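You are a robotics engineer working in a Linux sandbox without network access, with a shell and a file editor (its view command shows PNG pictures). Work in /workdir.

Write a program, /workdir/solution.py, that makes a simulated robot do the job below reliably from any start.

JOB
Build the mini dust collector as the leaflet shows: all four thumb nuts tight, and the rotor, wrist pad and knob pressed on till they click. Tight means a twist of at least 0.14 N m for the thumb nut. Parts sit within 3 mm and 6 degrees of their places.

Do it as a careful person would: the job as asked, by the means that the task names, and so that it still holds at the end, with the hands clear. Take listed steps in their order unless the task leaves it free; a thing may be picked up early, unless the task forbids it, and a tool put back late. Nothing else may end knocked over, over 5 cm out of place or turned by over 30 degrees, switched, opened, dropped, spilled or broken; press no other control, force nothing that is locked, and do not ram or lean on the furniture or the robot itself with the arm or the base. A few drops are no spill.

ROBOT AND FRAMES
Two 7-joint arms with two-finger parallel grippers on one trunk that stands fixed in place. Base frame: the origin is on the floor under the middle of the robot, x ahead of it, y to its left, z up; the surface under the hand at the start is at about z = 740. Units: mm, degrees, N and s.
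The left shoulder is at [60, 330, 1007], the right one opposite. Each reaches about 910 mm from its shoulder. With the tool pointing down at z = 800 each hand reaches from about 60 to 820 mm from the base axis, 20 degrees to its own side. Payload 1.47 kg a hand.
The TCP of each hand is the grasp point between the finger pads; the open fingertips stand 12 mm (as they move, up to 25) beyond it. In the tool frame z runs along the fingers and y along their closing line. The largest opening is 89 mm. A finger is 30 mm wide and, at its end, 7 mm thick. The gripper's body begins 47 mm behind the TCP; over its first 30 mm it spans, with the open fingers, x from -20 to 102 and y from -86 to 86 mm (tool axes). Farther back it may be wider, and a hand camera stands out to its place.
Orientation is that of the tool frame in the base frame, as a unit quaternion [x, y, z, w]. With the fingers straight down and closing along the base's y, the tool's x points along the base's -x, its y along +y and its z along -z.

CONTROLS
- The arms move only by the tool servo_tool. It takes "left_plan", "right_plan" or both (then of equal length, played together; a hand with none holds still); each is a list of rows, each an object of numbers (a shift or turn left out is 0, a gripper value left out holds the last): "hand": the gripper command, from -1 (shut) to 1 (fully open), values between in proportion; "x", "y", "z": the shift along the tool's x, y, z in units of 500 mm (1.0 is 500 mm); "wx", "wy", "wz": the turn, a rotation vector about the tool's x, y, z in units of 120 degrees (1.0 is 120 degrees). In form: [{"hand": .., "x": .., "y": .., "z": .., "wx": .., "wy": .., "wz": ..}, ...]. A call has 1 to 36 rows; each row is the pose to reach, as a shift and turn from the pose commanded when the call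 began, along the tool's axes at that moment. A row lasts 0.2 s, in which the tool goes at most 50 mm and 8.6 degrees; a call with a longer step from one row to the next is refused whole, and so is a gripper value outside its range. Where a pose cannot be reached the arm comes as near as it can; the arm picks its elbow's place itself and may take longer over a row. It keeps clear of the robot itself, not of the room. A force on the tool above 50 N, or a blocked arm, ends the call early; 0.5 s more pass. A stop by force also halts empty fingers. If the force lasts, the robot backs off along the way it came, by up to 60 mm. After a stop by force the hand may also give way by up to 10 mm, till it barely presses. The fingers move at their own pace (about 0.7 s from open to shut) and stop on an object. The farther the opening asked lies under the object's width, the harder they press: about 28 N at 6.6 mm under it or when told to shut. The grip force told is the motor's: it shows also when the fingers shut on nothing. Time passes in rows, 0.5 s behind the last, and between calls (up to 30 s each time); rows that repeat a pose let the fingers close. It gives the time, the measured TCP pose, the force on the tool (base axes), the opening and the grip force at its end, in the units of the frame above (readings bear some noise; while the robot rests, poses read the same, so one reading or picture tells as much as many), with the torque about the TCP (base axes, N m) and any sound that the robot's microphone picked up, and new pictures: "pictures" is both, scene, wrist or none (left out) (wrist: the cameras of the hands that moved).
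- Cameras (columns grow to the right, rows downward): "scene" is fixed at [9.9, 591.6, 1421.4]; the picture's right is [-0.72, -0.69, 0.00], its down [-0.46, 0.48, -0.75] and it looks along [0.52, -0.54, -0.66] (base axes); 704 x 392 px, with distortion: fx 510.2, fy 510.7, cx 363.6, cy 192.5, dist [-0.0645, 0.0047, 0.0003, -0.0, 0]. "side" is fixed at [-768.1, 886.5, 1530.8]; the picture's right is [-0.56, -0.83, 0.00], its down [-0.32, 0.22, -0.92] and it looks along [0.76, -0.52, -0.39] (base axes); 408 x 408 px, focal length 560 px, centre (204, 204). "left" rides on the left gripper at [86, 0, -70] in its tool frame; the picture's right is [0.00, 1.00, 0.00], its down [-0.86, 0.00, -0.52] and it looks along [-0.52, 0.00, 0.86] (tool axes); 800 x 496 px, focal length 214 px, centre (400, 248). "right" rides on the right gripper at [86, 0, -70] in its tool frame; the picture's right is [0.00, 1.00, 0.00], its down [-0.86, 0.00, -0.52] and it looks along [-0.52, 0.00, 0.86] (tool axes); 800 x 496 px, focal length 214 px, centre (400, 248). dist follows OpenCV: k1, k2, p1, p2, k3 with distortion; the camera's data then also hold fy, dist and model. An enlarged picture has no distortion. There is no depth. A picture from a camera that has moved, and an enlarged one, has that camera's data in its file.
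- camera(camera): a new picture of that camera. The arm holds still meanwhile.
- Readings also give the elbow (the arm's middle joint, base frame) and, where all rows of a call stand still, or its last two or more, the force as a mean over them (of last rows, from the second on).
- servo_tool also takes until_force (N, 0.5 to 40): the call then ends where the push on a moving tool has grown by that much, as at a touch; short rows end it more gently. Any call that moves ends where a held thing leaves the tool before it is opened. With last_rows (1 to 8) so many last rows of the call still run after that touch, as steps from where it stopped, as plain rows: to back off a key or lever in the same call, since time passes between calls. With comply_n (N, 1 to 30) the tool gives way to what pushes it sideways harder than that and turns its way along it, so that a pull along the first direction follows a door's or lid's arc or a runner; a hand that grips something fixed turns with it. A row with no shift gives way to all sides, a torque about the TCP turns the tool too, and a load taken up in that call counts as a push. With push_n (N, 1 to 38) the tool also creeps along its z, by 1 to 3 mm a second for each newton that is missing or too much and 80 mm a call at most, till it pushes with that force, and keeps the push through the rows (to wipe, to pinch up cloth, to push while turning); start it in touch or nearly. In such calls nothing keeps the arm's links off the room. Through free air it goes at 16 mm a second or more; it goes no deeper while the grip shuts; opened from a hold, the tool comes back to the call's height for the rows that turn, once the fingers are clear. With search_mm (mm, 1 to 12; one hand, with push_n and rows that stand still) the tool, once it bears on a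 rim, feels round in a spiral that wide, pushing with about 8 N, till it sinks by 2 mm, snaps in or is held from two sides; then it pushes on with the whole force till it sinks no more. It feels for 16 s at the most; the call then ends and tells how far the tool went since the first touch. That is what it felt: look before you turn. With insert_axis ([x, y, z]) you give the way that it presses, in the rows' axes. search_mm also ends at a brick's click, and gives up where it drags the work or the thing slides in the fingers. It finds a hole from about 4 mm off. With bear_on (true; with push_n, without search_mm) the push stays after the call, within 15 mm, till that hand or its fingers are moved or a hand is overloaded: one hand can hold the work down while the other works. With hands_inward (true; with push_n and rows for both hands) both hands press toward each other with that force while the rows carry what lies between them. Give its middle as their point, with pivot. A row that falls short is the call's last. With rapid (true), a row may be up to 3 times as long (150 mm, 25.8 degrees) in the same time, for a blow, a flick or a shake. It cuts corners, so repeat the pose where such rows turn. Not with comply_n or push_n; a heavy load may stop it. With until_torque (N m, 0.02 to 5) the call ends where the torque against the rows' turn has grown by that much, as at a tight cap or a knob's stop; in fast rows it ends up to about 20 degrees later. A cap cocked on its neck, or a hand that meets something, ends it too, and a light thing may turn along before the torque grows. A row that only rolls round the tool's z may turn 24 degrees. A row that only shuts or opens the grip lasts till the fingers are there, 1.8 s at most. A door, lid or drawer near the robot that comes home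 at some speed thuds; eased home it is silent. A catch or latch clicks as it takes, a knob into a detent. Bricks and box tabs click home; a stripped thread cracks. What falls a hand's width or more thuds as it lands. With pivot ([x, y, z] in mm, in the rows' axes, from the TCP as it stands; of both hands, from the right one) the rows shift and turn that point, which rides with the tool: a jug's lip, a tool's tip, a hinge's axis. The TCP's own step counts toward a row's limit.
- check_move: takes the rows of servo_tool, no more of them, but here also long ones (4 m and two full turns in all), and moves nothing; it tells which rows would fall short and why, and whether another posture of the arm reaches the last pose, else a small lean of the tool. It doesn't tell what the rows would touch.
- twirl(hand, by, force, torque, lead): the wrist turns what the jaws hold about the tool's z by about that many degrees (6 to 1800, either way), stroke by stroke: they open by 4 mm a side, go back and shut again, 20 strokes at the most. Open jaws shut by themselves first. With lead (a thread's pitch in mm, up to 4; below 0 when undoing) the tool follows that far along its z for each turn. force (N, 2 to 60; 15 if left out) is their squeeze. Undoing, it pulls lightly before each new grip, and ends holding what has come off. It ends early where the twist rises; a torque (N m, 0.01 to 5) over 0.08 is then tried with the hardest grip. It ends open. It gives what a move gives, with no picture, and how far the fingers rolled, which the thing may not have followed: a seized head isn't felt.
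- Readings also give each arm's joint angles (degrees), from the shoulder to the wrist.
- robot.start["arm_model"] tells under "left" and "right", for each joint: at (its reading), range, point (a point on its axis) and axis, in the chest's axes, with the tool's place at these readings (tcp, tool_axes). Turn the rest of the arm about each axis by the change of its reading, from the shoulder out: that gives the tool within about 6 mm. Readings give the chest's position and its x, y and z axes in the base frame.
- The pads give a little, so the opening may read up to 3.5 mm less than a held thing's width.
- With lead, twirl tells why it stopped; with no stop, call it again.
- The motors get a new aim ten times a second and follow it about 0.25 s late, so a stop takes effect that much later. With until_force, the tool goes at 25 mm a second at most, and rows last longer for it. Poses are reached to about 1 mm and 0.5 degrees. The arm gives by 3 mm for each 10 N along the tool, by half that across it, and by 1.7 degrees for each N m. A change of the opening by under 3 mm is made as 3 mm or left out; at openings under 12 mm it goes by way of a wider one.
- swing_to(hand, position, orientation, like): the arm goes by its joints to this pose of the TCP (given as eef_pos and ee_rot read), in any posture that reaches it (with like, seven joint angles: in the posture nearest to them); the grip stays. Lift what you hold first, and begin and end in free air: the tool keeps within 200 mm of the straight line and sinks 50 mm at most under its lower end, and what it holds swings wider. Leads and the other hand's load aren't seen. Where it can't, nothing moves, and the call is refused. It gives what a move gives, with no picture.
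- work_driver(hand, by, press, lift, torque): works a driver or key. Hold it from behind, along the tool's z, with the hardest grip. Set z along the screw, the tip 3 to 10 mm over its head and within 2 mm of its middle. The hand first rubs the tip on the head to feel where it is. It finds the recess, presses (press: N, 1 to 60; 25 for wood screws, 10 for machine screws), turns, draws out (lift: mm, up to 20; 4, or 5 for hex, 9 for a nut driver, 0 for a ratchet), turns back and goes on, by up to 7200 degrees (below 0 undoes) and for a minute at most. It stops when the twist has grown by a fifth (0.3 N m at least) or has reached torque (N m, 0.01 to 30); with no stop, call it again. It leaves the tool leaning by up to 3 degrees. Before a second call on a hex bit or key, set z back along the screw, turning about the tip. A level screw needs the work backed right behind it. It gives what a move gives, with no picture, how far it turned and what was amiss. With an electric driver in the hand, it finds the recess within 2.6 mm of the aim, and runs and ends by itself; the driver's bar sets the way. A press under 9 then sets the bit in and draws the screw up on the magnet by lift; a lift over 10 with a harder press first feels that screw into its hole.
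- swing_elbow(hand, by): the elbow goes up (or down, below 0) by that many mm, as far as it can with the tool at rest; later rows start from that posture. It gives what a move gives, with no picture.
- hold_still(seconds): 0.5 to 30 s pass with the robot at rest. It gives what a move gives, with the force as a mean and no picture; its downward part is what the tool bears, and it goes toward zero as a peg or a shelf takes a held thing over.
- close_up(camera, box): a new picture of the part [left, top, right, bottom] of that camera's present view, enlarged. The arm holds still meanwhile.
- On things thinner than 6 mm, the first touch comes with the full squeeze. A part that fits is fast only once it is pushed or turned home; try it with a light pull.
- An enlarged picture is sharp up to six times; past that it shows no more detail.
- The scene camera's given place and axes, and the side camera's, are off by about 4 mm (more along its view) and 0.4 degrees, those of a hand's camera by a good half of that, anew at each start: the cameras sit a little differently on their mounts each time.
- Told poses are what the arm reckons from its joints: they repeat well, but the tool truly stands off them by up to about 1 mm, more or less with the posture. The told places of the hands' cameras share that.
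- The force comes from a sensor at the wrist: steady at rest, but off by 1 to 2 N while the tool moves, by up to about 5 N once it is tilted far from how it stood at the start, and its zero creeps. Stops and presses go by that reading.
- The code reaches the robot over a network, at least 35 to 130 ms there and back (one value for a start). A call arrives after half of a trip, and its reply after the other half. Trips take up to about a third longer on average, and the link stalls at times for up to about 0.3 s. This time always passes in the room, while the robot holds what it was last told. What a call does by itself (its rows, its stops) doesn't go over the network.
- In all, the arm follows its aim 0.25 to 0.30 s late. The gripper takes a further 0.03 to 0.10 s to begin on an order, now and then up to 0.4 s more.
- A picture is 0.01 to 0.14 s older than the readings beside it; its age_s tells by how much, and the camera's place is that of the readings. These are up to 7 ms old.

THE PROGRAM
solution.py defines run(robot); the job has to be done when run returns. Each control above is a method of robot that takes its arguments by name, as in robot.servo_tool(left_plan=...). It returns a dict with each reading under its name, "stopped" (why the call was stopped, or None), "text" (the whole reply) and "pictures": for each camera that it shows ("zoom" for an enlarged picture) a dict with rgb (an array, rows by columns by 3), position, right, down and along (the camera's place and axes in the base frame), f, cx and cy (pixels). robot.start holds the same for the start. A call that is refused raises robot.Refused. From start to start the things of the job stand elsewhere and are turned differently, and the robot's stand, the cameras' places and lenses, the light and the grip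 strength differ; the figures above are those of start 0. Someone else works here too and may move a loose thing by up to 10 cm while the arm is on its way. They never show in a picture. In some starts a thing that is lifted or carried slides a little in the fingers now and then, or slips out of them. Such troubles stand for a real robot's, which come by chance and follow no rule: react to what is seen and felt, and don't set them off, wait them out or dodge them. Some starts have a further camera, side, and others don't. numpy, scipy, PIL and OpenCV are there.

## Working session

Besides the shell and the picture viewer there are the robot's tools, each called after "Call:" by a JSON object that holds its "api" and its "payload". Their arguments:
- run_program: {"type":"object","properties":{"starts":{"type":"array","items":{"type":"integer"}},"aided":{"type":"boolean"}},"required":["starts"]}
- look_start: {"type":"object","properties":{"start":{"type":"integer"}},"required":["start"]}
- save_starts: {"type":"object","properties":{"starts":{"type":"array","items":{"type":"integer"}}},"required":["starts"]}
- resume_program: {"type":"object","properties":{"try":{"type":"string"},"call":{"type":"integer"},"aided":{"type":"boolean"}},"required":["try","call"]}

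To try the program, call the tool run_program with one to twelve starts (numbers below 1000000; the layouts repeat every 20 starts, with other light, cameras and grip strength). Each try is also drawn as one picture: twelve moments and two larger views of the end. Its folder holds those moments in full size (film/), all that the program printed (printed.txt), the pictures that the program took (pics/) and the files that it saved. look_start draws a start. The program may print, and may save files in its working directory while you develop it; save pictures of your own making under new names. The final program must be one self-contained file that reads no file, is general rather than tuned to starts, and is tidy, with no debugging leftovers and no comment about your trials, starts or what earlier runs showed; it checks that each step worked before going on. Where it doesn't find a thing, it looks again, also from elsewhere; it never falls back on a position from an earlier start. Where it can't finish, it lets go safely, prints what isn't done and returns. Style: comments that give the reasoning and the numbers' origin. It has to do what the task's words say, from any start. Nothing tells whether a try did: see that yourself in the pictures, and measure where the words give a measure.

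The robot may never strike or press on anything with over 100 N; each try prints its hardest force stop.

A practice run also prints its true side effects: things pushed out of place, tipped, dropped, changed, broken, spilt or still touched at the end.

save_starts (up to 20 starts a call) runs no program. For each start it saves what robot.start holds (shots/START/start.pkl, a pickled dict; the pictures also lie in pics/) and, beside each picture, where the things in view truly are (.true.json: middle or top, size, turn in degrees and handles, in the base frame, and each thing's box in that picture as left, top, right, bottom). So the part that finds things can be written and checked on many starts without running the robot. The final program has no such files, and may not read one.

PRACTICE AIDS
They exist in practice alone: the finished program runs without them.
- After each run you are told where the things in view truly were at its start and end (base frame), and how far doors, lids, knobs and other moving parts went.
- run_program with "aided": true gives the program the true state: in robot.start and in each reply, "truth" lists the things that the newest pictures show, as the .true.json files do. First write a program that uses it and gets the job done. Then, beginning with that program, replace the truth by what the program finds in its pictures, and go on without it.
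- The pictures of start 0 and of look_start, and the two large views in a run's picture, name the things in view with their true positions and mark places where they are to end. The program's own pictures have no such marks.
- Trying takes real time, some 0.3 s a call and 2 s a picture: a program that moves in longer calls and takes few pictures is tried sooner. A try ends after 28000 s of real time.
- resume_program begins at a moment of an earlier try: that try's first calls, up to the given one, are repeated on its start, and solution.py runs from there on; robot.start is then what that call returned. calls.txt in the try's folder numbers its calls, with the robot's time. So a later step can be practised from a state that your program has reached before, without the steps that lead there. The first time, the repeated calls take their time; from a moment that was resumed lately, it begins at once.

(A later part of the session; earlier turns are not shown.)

View /workdir/pics/a.png

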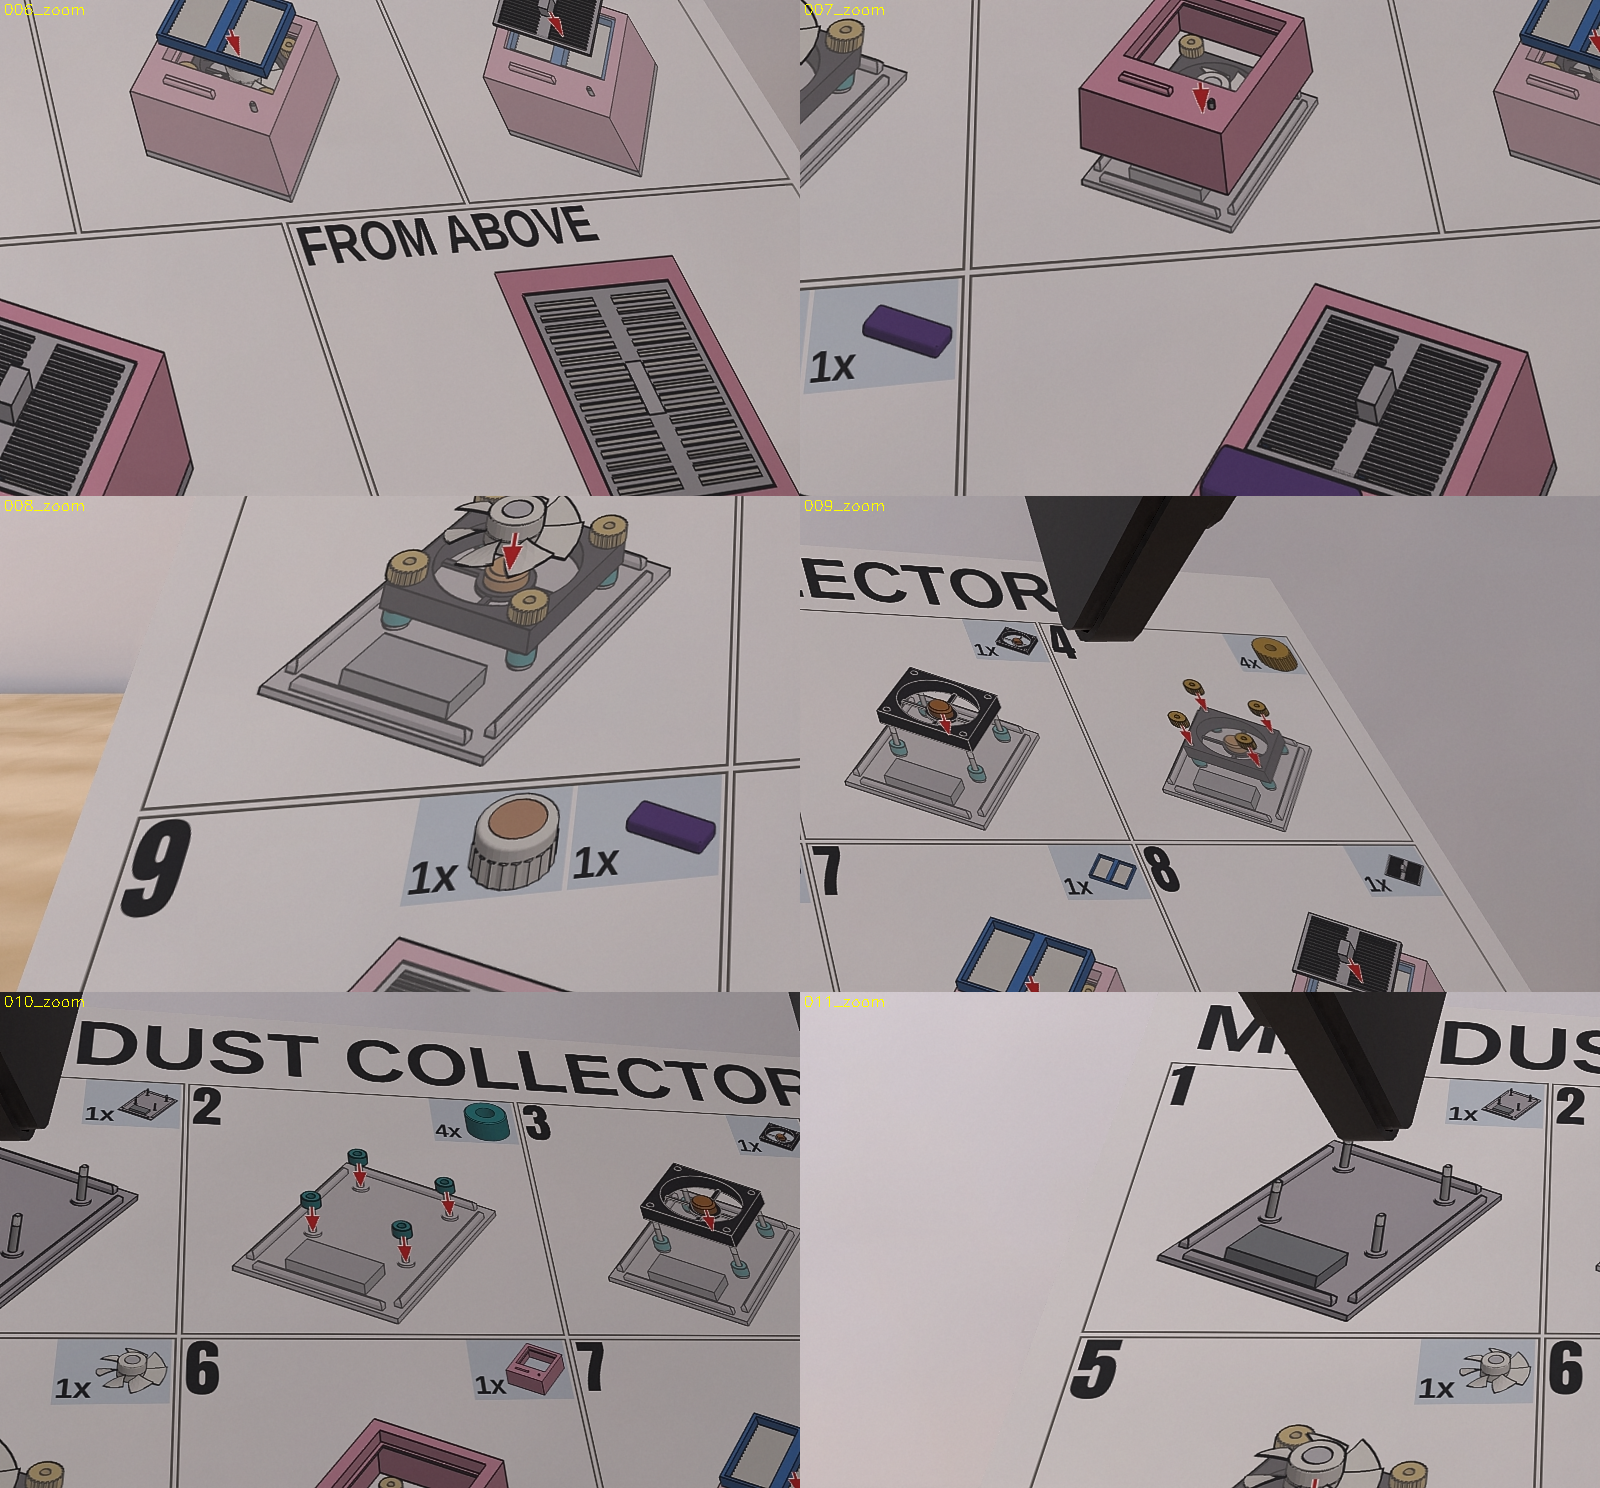

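View /workdir/pics/b.png

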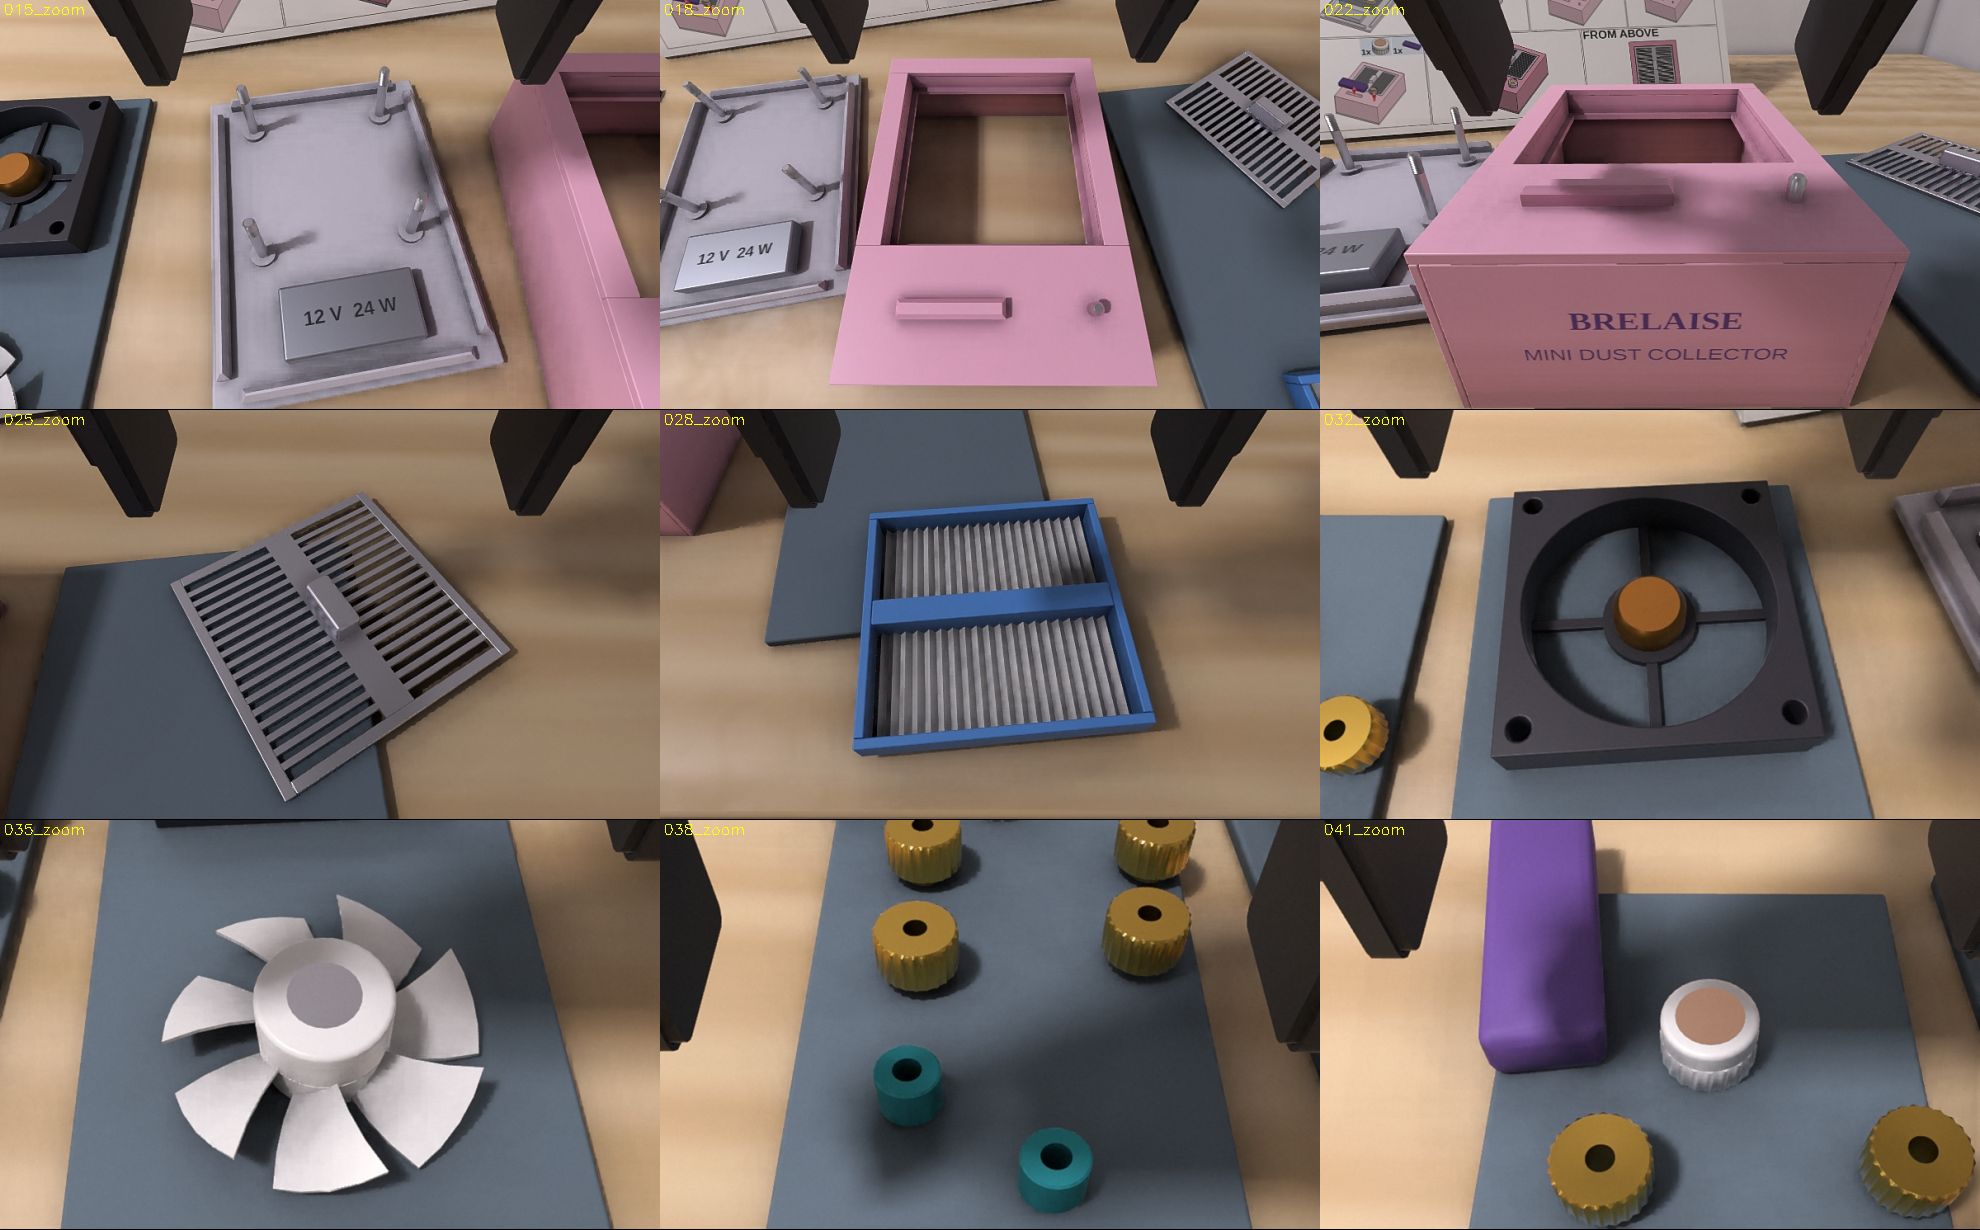

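```bash
cd /workdir; cat > tools/kin.py <<'E'
import numpy as np,pickle
from scipy.spatial.transform import Rotation as Rot
def fk(m,q,all=False):
    R=np.eye(3);t=np.zeros(3);pts=[];ax=[]
    for a,p,x,v in zip(m['at'],m['point'],m['axis'],q):
        x=np.array(x)/np.linalg.norm(x);p=np.array(p)
        pts.append(R@p+t);ax.append(R@x)
        r=Rot.from_rotvec(x*np.radians(v-a)).as_matrix()
        t=t+R@(p-r@p);R=R@r
    P=R@np.array(m['tcp'])+t;Q=R@np.array(m['tool_axes']).T
    return (P,Q,np.array(pts),np.array(ax)) if all else (P,Q)
if __name__=='__main__':
    np.set_printoptions(precision=2,suppress=True)
    d=pickle.load(open('shots/0/start.pkl','rb'))
    for h in('left','right'):
        m=d['arm_model'][h]
        for x in fk(m,[0]*7,True): print(x)
    for s in range(20):
        d=pickle.load(open(f'shots/{s}/start.pkl','rb'))
        o=[]
        for h in('left','right'):
            p=d['pictures'][h];R=Rot.from_quat(d[h+'_ee_rot']).as_matrix()
            o+=[R.T@(p['position']-d[h+'_eef_pos']),R.T@p['along'],p['f'],p['cx'],p['cy'],p.get('dist')]
        print(s,*o,d['pictures']['scene']['position'])
E
python3 tools/kin.py
```

```text
[-41.08 329.95 882.4 ]
[[-1. -0.  0.]
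 [ 0. -1.  0.]
 [ 0.  0.  1.]]
[[ 60.   330.     0.  ]
 [ 60.   330.     0.  ]
 [ 60.03 329.99 292.99]
 [112.48 329.99 293.02]
 [ 34.98 329.98 635.58]
 [ 34.98 329.98 635.58]
 [-41.03 329.97 732.6 ]]
[[ 0.  0. -1.]
 [ 0.  1.  0.]
 [-0. -0. -1.]
 [-0.  1.  0.]
 [-0.  0. -1.]
 [ 0.  1.  0.]
 [-0. -0. -1.]]
[ -40.95 -329.95  882.4 ]
[[-1.  0.  0.]
 [-0. -1. -0.]
 [ 0. -0.  1.]]
[[  60.   -330.      0.  ]
 [  60.   -330.      0.  ]
 [  60.04 -329.99  293.04]
 [ 112.47 -329.98  292.98]
 [  34.91 -330.02  635.55]
 [  34.91 -330.02  635.55]
 [ -41.02 -330.    732.6 ]]
[[ 0.  0.  1.]
 [ 0.  1.  0.]
 [-0.  0.  1.]
 [ 0.  1. -0.]
 [ 0. -0.  1.]
 [-0.  1.  0.]
 [ 0. -0.  1.]]
0 [ 85.16   0.54 -70.67] [-0.52 -0.    0.86] 213.7 400.0 248.0 None [ 85.5   0.1 -70.8] [-0.52  0.    0.86] 213.7 400.0 248.0 None [   9.9  591.6 1421.4]
1 [ 86.04   0.44 -70.63] [-0.52 -0.    0.86] 213.7 400.0 248.0 None [ 85.6    0.14 -70.8 ] [-0.52 -0.    0.86] 213.7 400.0 248.0 None [  -8.5  666.2 1508.4]
2 [ 85.7  -0.4 -70.7] [-0.52 -0.    0.86] 213.7 400.0 248.0 None [ 85.6  -0.2 -70.9] [-0.52 -0.    0.86] 213.7 400.0 248.0 None [ 432.6  632.3 1379.2]
3 [ 86.16   0.   -70.97] [-0.52 -0.    0.86] 213.7 400.0 248.0 None [ 85.86  -0.13 -70.67] [-0.52  0.    0.86] 213.7 400.0 248.0 None [1051.8  311.6 1570.4]
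4 [ 85.6    0.07 -70.3 ] [-0.52 -0.    0.86] 213.7 400.0 248.0 None [ 85.4    0.27 -71.  ] [-0.52 -0.    0.86] 213.7 400.0 248.0 None [ 774.8  618.8 1479.2]
5 [ 85.8  -0.4 -70.5] [-0.52 -0.    0.86] 213.7 400.0 248.0 None [ 85.6   -0.06 -70.8 ] [-0.52 -0.    0.86] 213.7 400.0 248.0 None [ 595.2  660.1 1580.6]
6 [ 85.4  -0.5 -70.6] [-0.52  0.    0.86] 213.7 400.0 248.0 None [ 85.5   -0.03 -70.9 ] [-0.52 -0.    0.86] 213.7 400.0 248.0 None [1043.3  369.3 1522.3]
7 [ 85.66   0.31 -70.37] [-0.52  0.    0.86] 213.7 400.0 248.0 None [ 86.1  -0.1 -70.6] [-0.52  0.    0.86] 213.7 400.0 248.0 None [ 765.5  483.5 1614.8]
8 [ 86.3   0.4 -70.6] [-0.52 -0.    0.86] 213.7 400.0 248.0 None [ 85.6   0.1 -70.6] [-0.52 -0.    0.86] 213.7 400.0 248.0 None [ 852.5  576.7 1461. ]
9 [ 85.7  -0.5 -70.4] [-0.52  0.    0.86] 213.7 400.0 248.0 None [ 85.6   0.  -70.6] [-0.52  0.    0.86] 213.7 400.0 248.0 None [1077.2 -123.2 1683.3]
10 [ 85.3   0.  -70.7] [-0.52  0.    0.86] 213.7 400.0 248.0 None [ 85.56  -0.1  -70.67] [-0.52  0.    0.86] 213.7 400.0 248.0 None [1053.6  337.9 1554.8]
11 [ 85.56   0.1  -70.87] [-0.52 -0.    0.86] 213.7 400.0 248.0 None [ 85.6   0.1 -70.9] [-0.52 -0.    0.86] 213.7 400.0 248.0 None [ 953.5  356.  1616.5]
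12 [ 86.3  -0.3 -70.7] [-0.52 -0.    0.85] 213.7 400.0 248.0 None [ 85.54   0.28 -70.43] [-0.52 -0.    0.86] 213.7 400.0 248.0 None [ 470.4  685.3 1444.1]
13 [ 85.5   0.3 -70.7] [-0.52  0.    0.86] 213.7 400.0 248.0 None [ 85.54   0.1  -70.93] [-0.52 -0.    0.86] 213.7 400.0 248.0 None [ 524.4  716.3 1590.2]
14 [ 85.7   0.1 -70.7] [-0.52 -0.    0.86] 213.7 400.0 248.0 None [ 85.34  -0.1  -70.63] [-0.52 -0.    0.86] 213.7 400.0 248.0 None [ 688.3  727.8 1493.1]
15 [ 85.06  -0.23 -70.67] [-0.52 -0.    0.86] 213.7 400.0 248.0 None [ 85.8  -0.2 -70.6] [-0.52 -0.    0.86] 213.7 400.0 248.0 None [ -67.2  273.1 1534.1]
16 [ 85.86   0.66 -70.67] [-0.52  0.    0.86] 213.7 400.0 248.0 None [ 85.8    0.61 -71.  ] [-0.52 -0.    0.86] 213.7 400.0 248.0 None [-167.9  239.9 1408.2]
17 [ 86.2   -0.57 -70.8 ] [-0.52 -0.    0.86] 213.7 400.0 248.0 None [ 85.76  -0.13 -70.97] [-0.52 -0.    0.86] 213.7 400.0 248.0 None [ 329.6  483.2 1650.6]
18 [ 85.7   -0.23 -70.7 ] [-0.52 -0.    0.86] 213.7 400.0 248.0 None [ 85.7  -0.1 -70.3] [-0.52 -0.    0.86] 213.7 400.0 248.0 None [ 642.6  960.9 1708.4]
19 [ 85.8   -0.43 -70.8 ] [-0.52  0.    0.86] 213.7 400.0 248.0 None [ 85.6   0.1 -70.7] [-0.52  0.    0.86] 213.7 400.0 248.0 None [ 862.5  449.8 1504.1]
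```

```bash
cd /workdir; cat > src/ex_lib.py <<'E'
import numpy as np, cv2, pickle, time
from scipy.spatial.transform import Rotation as Rot
np.set_printoptions(precision=2,suppress=True,linewidth=200)
SH={'left':np.array([60,330.]),'right':np.array([60,-330.])}
def pose(r,h): return np.array(r[h+'_eef_pos'],float), Rot.from_quat(r[h+'_ee_rot']).as_matrix()
def rz(a): return Rot.from_euler('z',a,degrees=True).as_matrix()
def down(yaw=0,pitch=0):
    return rz(yaw)@np.diag([-1.,1,-1])@Rot.from_euler('y',pitch,degrees=True).as_matrix()
def wrap(a): return (a+180)%360-180
def yaw_of(R): return np.degrees(np.arctan2(-R[0,1],R[1,1]))
def phi(h,p): d=np.array(p[:2])-SH[h]; return np.degrees(np.arctan2(d[1],d[0]))
class B:
    def __init__(s,robot):
        s.r=robot; s.last=robot.start; s.cmd={h:pose(s.last,h) for h in('left','right')}; s.n=0; s.log=[]
    def move(s,h,p,R=None,hand=None,step=40,hold=1,**kw):
        p0,R0=s.cmd[h]; R=R0 if R is None else R
        p=np.array(p,float)
        q7=s.last[h+'_joint angles'][6]*(1 if h=='left' else -1)
        ref=phi(h,p0)+180+q7; y0=ref+wrap(yaw_of(R0)-ref)
        y1=phi(h,p)+180+wrap(yaw_of(R)-phi(h,p)-180)
        T0=rz(-y0)@R0;T1=rz(-y1)@R; w=Rot.from_matrix(T0.T@T1).as_rotvec()
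        n=int(max(1,np.ceil(np.linalg.norm(p-p0)/step),np.ceil((abs(y1-y0)+np.degrees(np.linalg.norm(w)))/8)))
        path=[(p0+(p-p0)*i/n,rz(y0+(y1-y0)*i/n)@T0@Rot.from_rotvec(w*i/n).as_matrix()) for i in range(1,n+1)]+[(p,R)]*hold
        while path:
            k=20 if abs(y1-y0)>100 else 36
            part,path=path[:k],path[k:]
            rows=[]
            for q,Q in part:
                a=R0.T@(q-p0)/500;b=Rot.from_matrix(R0.T@Q).as_rotvec(degrees=True)/120
                row=dict(zip(('x','y','z','wx','wy','wz'),map(float,[*a,*b])))
                if hand is not None: row['hand']=float(hand)
                rows.append(row)
            s.last=s.r.servo_tool(**{h+'_plan':rows},**kw); p0,R0=part[-1]
            if s.last['stopped']: break
        s.cmd[h]=(p,R)
        q,Q=pose(s.last,h)
        print(h[0],'to',p.round(1),'err',(q-p).round(2),Rot.from_matrix(Q@R.T).as_rotvec(degrees=True).round(2),s.last['stopped'],s.last['time_s'],np.round(s.last[h+'_joint angles']).astype(int),'F',s.last[h+'_contact_force'],'gap',s.last[h+'_finger_gap'],s.last[h+'_grip_force'])
        if s.last['stopped']: s.cmd[h]=(q,Q)
        return s.last
    def grip(s,h,gap):
        s.last=s.r.servo_tool(**{h+'_plan':[{'hand':float(np.clip(gap/44.4-1,-1,1))}]*2})
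        print('grip',gap,s.last[h+'_finger_gap'],s.last[h+'_grip_force'],s.last['time_s'])
    def keep(s,name,cam,z):
        s.log.append(dict(name=name,cam=cam,pic=z,cmd=s.cmd.get(cam),read={k:v for k,v in s.last.items() if k not in('pictures','truth')}))
        s.cam=z
    def pic(s,cam,name):
        z=s.r.camera(camera=cam)['pictures'][cam]; s.keep(name,cam,z); return z
    def box(s,cam,box,name):
        z=s.r.close_up(camera=cam,box=box)['pictures']['zoom']; s.keep(name,cam,z); return z
    def zoom(s,cam,P,rad,name):
        p,R=pose(s.last,cam); a=np.radians(31.2)
        C=R@np.array([[0,1,0],[-np.cos(a),0,-np.sin(a)],[-np.sin(a),0,np.cos(a)]]).T
        d=C.T@(np.array(P)-p-R@[85.65,0,-70.7])
        u=400+213.7*d[0]/d[2]; v=248+213.7*d[1]/d[2]; r=rad*213.7/d[2]
        return s.box(cam,[int(max(0,u-r)),int(max(0,v-r)),int(min(800,u+r)),int(min(496,v+r))],name)
    def save(s): pickle.dump(s.log,open('log.pkl','wb'))
E
cat > src/ex1.py <<'E'
def run(robot):
    b=B(robot)
    try: go(b,robot)
    finally: b.save()
def go(b,robot):
    T={}
    for t in robot.start['truth']: T.setdefault(t['name'],[]).append(np.array(t['centre']))
    t0=time.time()
    b.move('left',[450,330,1000],down(-90))
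    b.move('right',[450,-50,1000],down(90))
    b.move('right',[450,-10,800],down(90))
    for g in(88.8,60,40,22,10,0):
        b.grip('right',g)
        b.pic('right',f'fing{g}')
        b.box('right',[290,260,510,396],f'fingz{g}')
    b.grip('right',30)
    b.move('right',[450,-10,950],down(90))
    b.move('left',[450,200,900],down(-90,-50))
    b.zoom('left',[450,-10,1000],100,'side0')
    b.move('right',[450,-10,950],down(180))
    b.zoom('left',[450,-10,1000],100,'side1')
    b.grip('right',89)
    b.zoom('left',[450,-10,1000],100,'side1')
    b.move('right',[450,-10,950],down(270))
    b.zoom('left',[450,-10,1000],100,'side2')
    b.pic('left','side2w')
    b.move('left',[400,400,1000],down(-90))
    c=T['collector cover'][0]
    for y in(60,120,180,240,300,0):
        b.move('right',[c[0],c[1],940],down(y),hold=2)
        b.zoom('right',c+[0,0,30],110,'cover')
    c=T['collector base'][0]
    for y in(0,270,180,90):
        b.move('right',[c[0],c[1],890],down(y),hold=2)
        b.zoom('right',c-[0,0,15],105,'base')
    p=np.array([c[0]-30,c[1],850])
    for d in([0,0,0],[0,0,0],[.3,0,0],[.6,0,0],[.9,0,0],[.6,0,0],[.3,0,0],[0,0,0],[0,.3,0],[0,.6,0],[0,0,0],[0,0,-10],[0,0,0]):
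        b.move('right',p+d,down(90),hold=2)
        b.zoom('right',c+[-40,0,-15],50,'step')
    print(time.time()-t0)
E
cat src/ex_lib.py src/ex1.py > solution.py
```

```text
(no output)
```

Call:
{"api": "run_program", "payload": {"starts": [0], "aided": true}}

```text
start 0: the program ran to its end; ended at 86 s after 81 calls; force stops 0; side effects: none; picture: runs/005_start0/film.png
truly, at the start (base frame, mm): collector base middle [613.0, 6.0, 767.0], turned -80.0 degrees; rubber damper middle [444.0, 369.0, 752.0], turned 126.0 degrees; rubber damper middle [478.0, 325.0, 752.0], turned 125.0 degrees; rubber damper middle [502.0, 359.0, 752.0], turned -90.0 degrees; rubber damper middle [425.0, 333.0, 746.0], turned 169.0 degrees; fan frame middle [635.0, 195.0, 756.0], turned -87.0 degrees; collector cover middle [585.0, -168.0, 780.0], turned -90.0 degrees; pleated filter middle [441.0, -397.0, 752.0], turned 5.0 degrees; grille middle [667.0, -397.0, 754.0], turned 122.0 degrees; thumb nut middle [546.0, 359.0, 754.0], turned -90.0 degrees; thumb nut middle [552.0, 297.0, 754.0], turned 31.0 degrees; thumb nut middle [590.0, 359.0, 754.0], turned -90.0 degrees; thumb nut middle [592.0, 290.0, 754.0], turned -90.0 degrees; fan rotor middle [506.0, 187.0, 760.0], turned -87.0 degrees; wrist pad middle [662.0, 380.0, 754.0], turned -174.0 degrees; speed knob middle [627.0, 335.0, 754.0], turned -90.0 degrees
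truly, at the end (base frame, mm): collector base middle [613.0, 6.0, 767.0], turned -80.0 degrees; rubber damper middle [444.0, 369.0, 752.0], turned 126.0 degrees; rubber damper middle [478.0, 325.0, 752.0], turned 125.0 degrees; rubber damper middle [502.0, 359.0, 752.0], turned -90.0 degrees; rubber damper middle [425.0, 333.0, 746.0], turned 169.0 degrees; fan frame middle [635.0, 195.0, 756.0], turned -87.0 degrees; collector cover middle [585.0, -168.0, 780.0], turned -90.0 degrees; pleated filter middle [441.0, -397.0, 752.0], turned 5.0 degrees; grille middle [667.0, -397.0, 754.0], turned 122.0 degrees; thumb nut middle [546.0, 359.0, 754.0], turned -90.0 degrees; thumb nut middle [552.0, 297.0, 754.0], turned 31.0 degrees; thumb nut middle [590.0, 359.0, 754.0], turned -90.0 degrees; thumb nut middle [592.0, 290.0, 754.0], turned -90.0 degrees; fan rotor middle [506.0, 187.0, 760.0], turned -87.0 degrees; wrist pad middle [662.0, 380.0, 754.0], turned -174.0 degrees; speed knob middle [627.0, 335.0, 754.0], turned -90.0 degrees
4, 0.1, 0.0] gap 88.8 0.2
r to [ 585. -168.  940.] err [ 0.2 -0.3 -0.1] [ 0.   -0.23  0.  ] None 56.8 [  -9   18   30  101  -10   63 -156] F [-0.3, -0.1, 0.0] gap 88.8 0.0
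r to [613.   6. 890.] err [ 0.   0.  -0.6] [ 0.11 -0.23  0.  ] None 58.9 [  14   42   27   74  -19   68 -139] F [-0.3, 0.3, -0.3] gap 88.8 0.0
r to [613.   6. 890.] err [ 0.1 -0.2 -0.2] [ 0.    0.   -0.16] None 62.4 [ 24  40  11  74  -8  67 -54] F [0.0, 0.2, -0.1] gap 88.8 0.2
r to [613.   6. 890.] err [ 0.3  0.5 -0.3] [ 0.34 -0.11  0.34] None 65.8 [34 39 -4 74  3 66 29] F [-0.2, 0.3, -0.2] gap 88.8 0.1
r to [613.   6. 890.] err [ 0.1 -0.1 -0.4] [-0.08 -0.08  0.16] None 69.2 [ 44  41 -19  74  13  68 114] F [-0.1, 0.2, 0.0] gap 88.8 0.1
r to [583.   6. 850.] err [-0.3 -0.3  0.1] [-0.08 -0.08  0.16] None 70.7 [ 49  38 -21  86  15  59 114] F [-0.5, 0.2, -0.2] gap 88.8 0.0
r to [583.   6. 850.] err [-0.1 -0.3  0.1] [-0.08 -0.08  0.16] None 71.9 [ 49  38 -21  86  15  59 114] F [-0.3, 0.3, -0.1] gap 88.8 0.0
r to [583.3   6.  850. ] err [-0.4 -0.3  0.1] [-0.08 -0.08  0.16] None 73.2 [ 49  38 -21  86  15  59 114] F [-0.2, 0.1, -0.2] gap 88.8 0.0
r to [583.6   6.  850. ] err [0.1 0.4 0.2] [-0.08 -0.08  0.16] None 74.4 [ 49  38 -21  86  15  59 114] F [0.1, 0.3, -0.1] gap 88.8 0.1
r to [583.9   6.  850. ] err [-0.2  0.4  0.2] [-0.08 -0.08  0.16] None 75.7 [ 49  38 -21  86  15  59 114] F [-0.2, 0.1, 0.0] gap 88.8 0.0
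r to [583.6   6.  850. ] err [0.1 0.4 0.2] [-0.08 -0.08  0.16] None 76.9 [ 49  38 -21  86  15  59 114] F [-0.3, 0.0, -0.1] gap 88.8 0.1
r to [583.3   6.  850. ] err [0.4 0.4 0.2] [-0.08 -0.08  0.16] None 78.2 [ 49  38 -21  86  15  59 114] F [-0.1, 0.2, -0.2] gap 88.8 0.0
r to [583.   6. 850.] err [ 0.  -0.2  0.3] [-0.08 -0.08  0.16] None 79.4 [ 49  38 -21  86  15  59 114] F [-0.2, 0.4, 0.0] gap 88.8 0.0
r to [583.    6.3 850. ] err [ 0.  -0.5  0.3] [-0.08 -0.08  0.16] None 80.7 [ 49  38 -21  86  15  59 114] F [0.0, 0.4, 0.0] gap 88.8 0.0
r to [583.    6.6 850. ] err [ 0.6 -0.1  0.2] [-0.08 -0.08  0.16] None 81.9 [ 49  38 -21  86  15  59 114] F [-0.2, 0.3, -0.2] gap 88.8 0.0
r to [583.   6. 850.] err [ 0.1 -0.3  0.2] [-0.08 -0.08  0.16] None 83.1 [ 49  38 -21  86  15  59 114] F [-0.2, 0.4, -0.1] gap 88.8 0.1
r to [583.   6. 840.] err [0.  0.1 0.2] [-0.08 -0.08  0.16] None 84.4 [ 49  38 -21  86  15  58 114] F [-0.2, 0.2, 0.0] gap 88.8 0.0
r to [583.   6. 850.] err [0.3 0.2 0.1] [-0.08 -0.08  0.16] None 85.7 [ 49  38 -21  86  15  59 114] F [-0.1, 0.3, -0.4] gap 88.8 0.1
80.29859662055969
```

```bash
cd /workdir; ls runs/005_start0; head -24 runs/005_start0/printed.txt; cat > tools/logm.py <<'E'
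import sys,cv2,numpy as np,pickle,re
# logm.py log out cols w h regex
L=pickle.load(open(sys.argv[1],'rb')); out,cols,w,h=sys.argv[2],*map(int,sys.argv[3:6]); cells=[]
for i,e in enumerate(L):
    if not re.fullmatch(sys.argv[6],e['name']): continue
    im=e['pic']['rgb'][...,::-1].copy()
    if len(sys.argv)>7: im=(255*(im/255.)**float(sys.argv[7])).astype(np.uint8)
    c=cv2.resize(im,(w,h),interpolation=cv2.INTER_AREA); cv2.putText(c,f"{i} {e['name']}",(3,14),0,0.5,(0,255,255),1); cells.append(c)
while len(cells)%cols: cells.append(cells[0]*0)
cv2.imwrite(out,np.vstack([np.hstack(cells[i:i+cols]) for i in range(0,len(cells),cols)]))
E
python3 tools/logm.py runs/005_start0/log.pkl pics/a.png 3 600 372 'fingz.*|side.*|fing0' 0.5
python3 - <<'E'
import pickle,numpy as np,cv2
L=pickle.load(open('/workdir/runs/005_start0/log.pkl','rb'))
np.set_printoptions(precision=2,suppress=True)
S=[e for e in L if e['name']=='step']
def ortho(p,c,z,r,s):
    g=np.arange(-r,r,s);X,Y=np.meshgrid(c[0]+g,c[1]+g);d=np.stack([X,Y,X*0+z],-1)-p['position']
    w=d@p['along'];return cv2.remap(p['rgb'],(p['cx']-.5+p['f']*(d@p['right'])/w).astype('f'),(p['cy']-.5+p['f']*(d@p['down'])/w).astype('f'),1).mean(2)
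o0=ortho(S[0]['pic'],[553,-4],760,20,.1)
for e in S:
    o=ortho(e['pic'],[553,-4],760,20,.1)
    _,W=cv2.findTransformECC(o0.astype('f'),o.astype('f'),np.eye(2,3,dtype='f'),cv2.MOTION_TRANSLATION)
    print(e['cmd'][0],e['read']['right_eef_pos'],e['pic']['position'],e['pic']['along']*100,W[:,2]*.1)
E
```

```text
calls.txt
film
film.png
log.pkl
pics
printed.txt
solution.py
l to [ 450.  330. 1000.] err [ 0.1 -0.3  0. ] [0.08 0.08 0.08] None 3.2 [-31 -19  28 128   9  69  82] F [0.1, 0.0, 0.1] gap 88.8 0.1
r to [ 450.  -50. 1000.] err [0.4 0.6 0.3] [ 0.    0.   -0.16] None 11.4 [ 28   1   8 110   0  69 126] F [-0.2, 0.0, 0.1] gap 88.8 0.1
r to [450. -10. 800.] err [ 0.4 -0.2 -0.3] [ 0.    0.   -0.08] None 13.4 [ 31  21   9 120  -5  39 133] F [0.0, 0.2, 0.1] gap 88.8 0.1
grip 88.8 88.8 0.0 14.4
grip 60 60.0 0.1 15.9
grip 40 40.0 0.0 17.2
grip 22 22.0 0.1 18.5
grip 10 10.0 0.1 19.8
grip 0 0.0 22.5 21.1
grip 30 30.0 0.0 22.6
r to [450. -10. 950.] err [0.3 0.1 0.6] [ 0.    0.   -0.08] None 24.2 [ 30   8  10 111  -1  62 130] F [-0.1, 0.1, -0.1] gap 30.0 0.0
l to [450. 200. 900.] err [0.6 0.3 0.3] [-0.05  0.03  0.07] None 26.4 [-24  -1  19 139  58  64  48] F [-0.4, 0.1, 0.0] gap 88.8 0.1
r to [450. -10. 950.] err [ 0.3 -0.2  0.3] [-0.   -0.11  0.11] None 29.6 [ 25   8  15 111  -2  62  41] F [0.0, 0.0, 0.3] gap 30.0 0.0
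grip 89 88.8 0.3 31.0
r to [450. -10. 950.] err [-0.1  0.  -0.7] [-0.08 -0.08 -0.16] None 34.3 [ 20   8  21 111  -3  62 -48] F [-0.1, 0.1, 0.1] gap 88.8 0.2
l to [ 400.  400. 1000.] err [0.  0.2 0.5] [-0.16 -0.    0.16] None 36.6 [-36 -27  21 135  10  70  69] F [-0.1, -0.3, -0.1] gap 88.8 0.0
r to [ 585. -168.  940.] err [0.2 0.  0. ] [ 0.06 -0.1   0.16] None 43.6 [ 21  16  -5 101   2  63 136] F [-0.1, 0.3, 0.0] gap 88.8 0.0
r to [ 585. -168.  940.] err [ 0.6 -0.2  0.2] [0.  0.  0.1] None 46.2 [ 16  16   2 100   0  63  77] F [-0.1, 0.3, 0.2] gap 88.8 0.0
r to [ 585. -168.  940.] err [0.5 0.5 0.2] [-0.11  0.    0.11] None 48.9 [ 10  17   8 100  -3  63  19] F [0.0, 0.2, 0.1] gap 88.8 0.1
r to [ 585. -168.  940.] err [ 0.1 -0.2  0.1] [ 0.02 -0.26  0.1 ] None 51.5 [  4  17  15 101  -5  63 -40] F [-0.1, 0.4, 0.1] gap 88.8 0.2
r to [ 585. -168.  940.] err [ 0.4 -0.4 -0.2] [-0.06 -0.1  -0.  ] None 54.2 [ -2  18  22 101  -8  63 -98] F [-0.4, 0.1, 0.0] gap 88.8 0.2
r to [ 585. -168.  940.] err [ 0.2 -0.3 -0.1] [ 0.   -0.23  0.  ] None 56.8 [  -9   18   30  101  -10   63 -156] F [-0.3, -0.1, 0.0] gap 88.8 0.0
r to [613.   6. 890.] err [ 0.   0.  -0.6] [ 0.11 -0.23  0.  ] None 58.9 [  14   42   27   74  -19   68 -139] F [-0.3, 0.3, -0.3] gap 88.8 0.0
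r to [613.   6. 890.] err [ 0.1 -0.2 -0.2] [ 0.    0.   -0.16] None 62.4 [ 24  40  11  74  -8  67 -54] F [0.0, 0.2, -0.1] gap 88.8 0.2
[583.   6. 850.] [582.7, 5.7, 850.1] [583.2 -79.8 921.1] [  0.18  51.68 -85.61] [ 0. -0.]
[583.   6. 850.] [582.9, 5.7, 850.1] [583.3 -79.8 921.1] [  0.17  51.68 -85.61] [-0.01 -0.03]
[583.3   6.  850. ] [582.9, 5.7, 850.1] [583.3 -79.8 921.1] [  0.18  51.68 -85.61] [ 0.01 -0.03]
[583.6   6.  850. ] [583.7, 6.4, 850.2] [584.  -79.1 921. ] [  0.14  51.68 -85.61] [-0.09 -0.04]
[583.9   6.  850. ] [583.7, 6.4, 850.2] [584.  -79.1 921.1] [  0.14  51.68 -85.61] [-0.09 -0.02]
[583.6   6.  850. ] [583.7, 6.4, 850.2] [584.  -79.1 921.1] [  0.13  51.68 -85.61] [-0.09 -0.01]
[583.3   6.  850. ] [583.7, 6.4, 850.2] [584.  -79.1 921.1] [  0.14  51.68 -85.61] [-0.1  -0.01]
[583.   6. 850.] [583.0, 5.8, 850.3] [582.9 -79.6 921.1] [  0.16  51.64 -85.64] [-0.41  0.1 ]
[583.    6.3 850. ] [583.0, 5.8, 850.3] [583.  -79.6 921. ] [  0.15  51.64 -85.64] [-0.3   0.07]
[583.    6.6 850. ] [583.6, 6.5, 850.2] [583.8 -79.1 920.9] [  0.13  51.65 -85.63] [-0.24 -0.13]
[583.   6. 850.] [583.1, 5.7, 850.2] [583.1 -79.7 921.1] [  0.16  51.68 -85.61] [-0.23  0.08]
[583.   6. 840.] [583.0, 6.1, 840.2] [583.2 -79.3 910.9] [  0.16  51.69 -85.6 ] [-0.1   0.34]
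[583.   6. 850.] [583.3, 6.2, 850.1] [583.2 -79.3 920.9] [  0.14  51.66 -85.62] [-0.25  0.05]
```

View /workdir/pics/a.png

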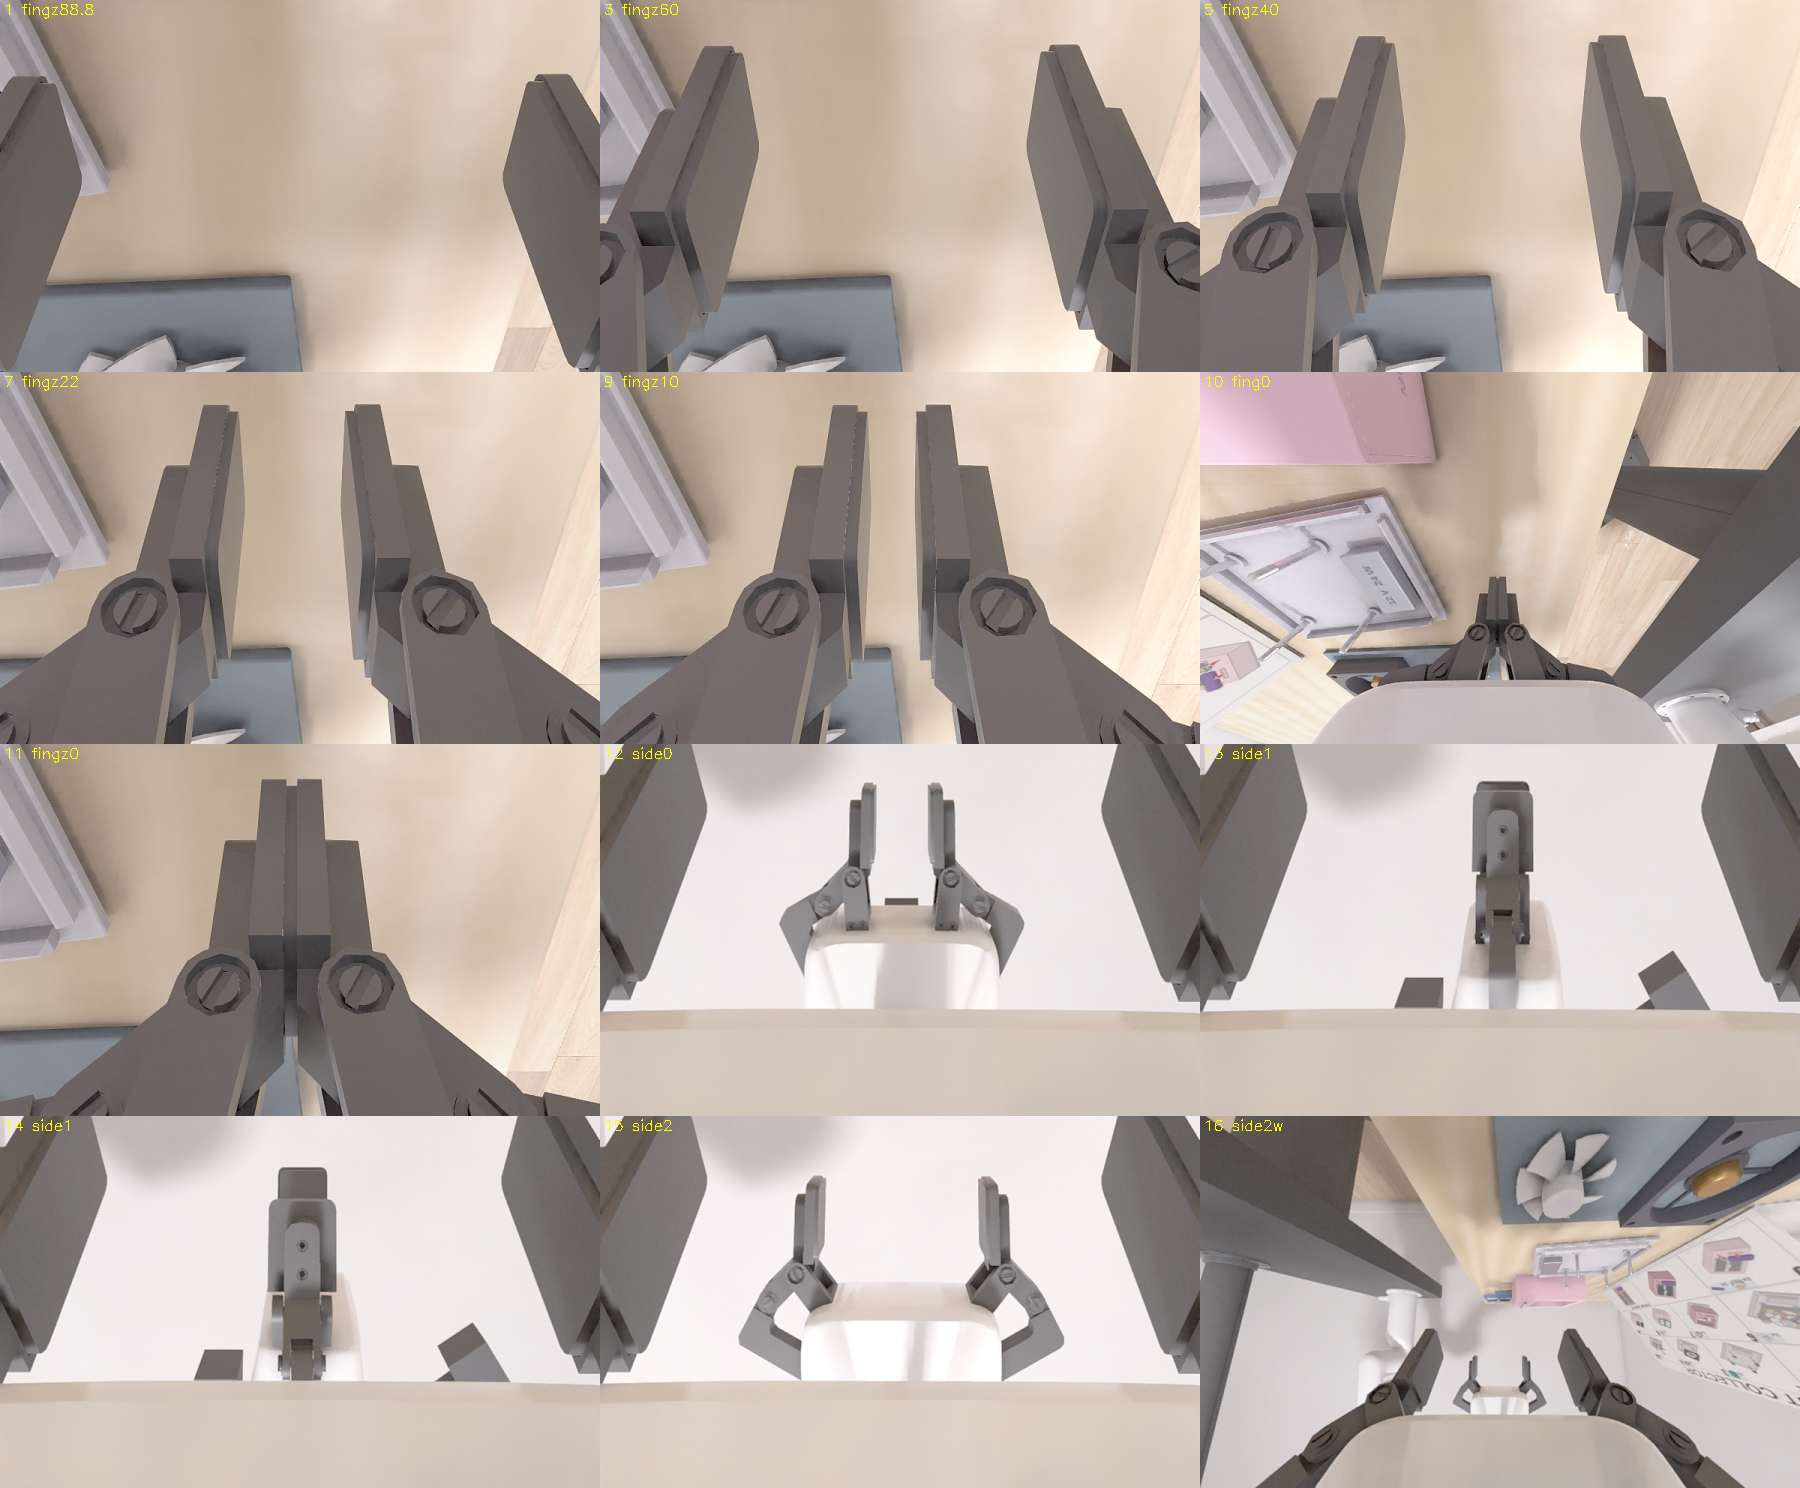

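```bash
cd /workdir; python3 tools/logm.py runs/005_start0/log.pkl pics/a.png 3 660 410 'cover|base' 0.8
```

```text
(no output)
```

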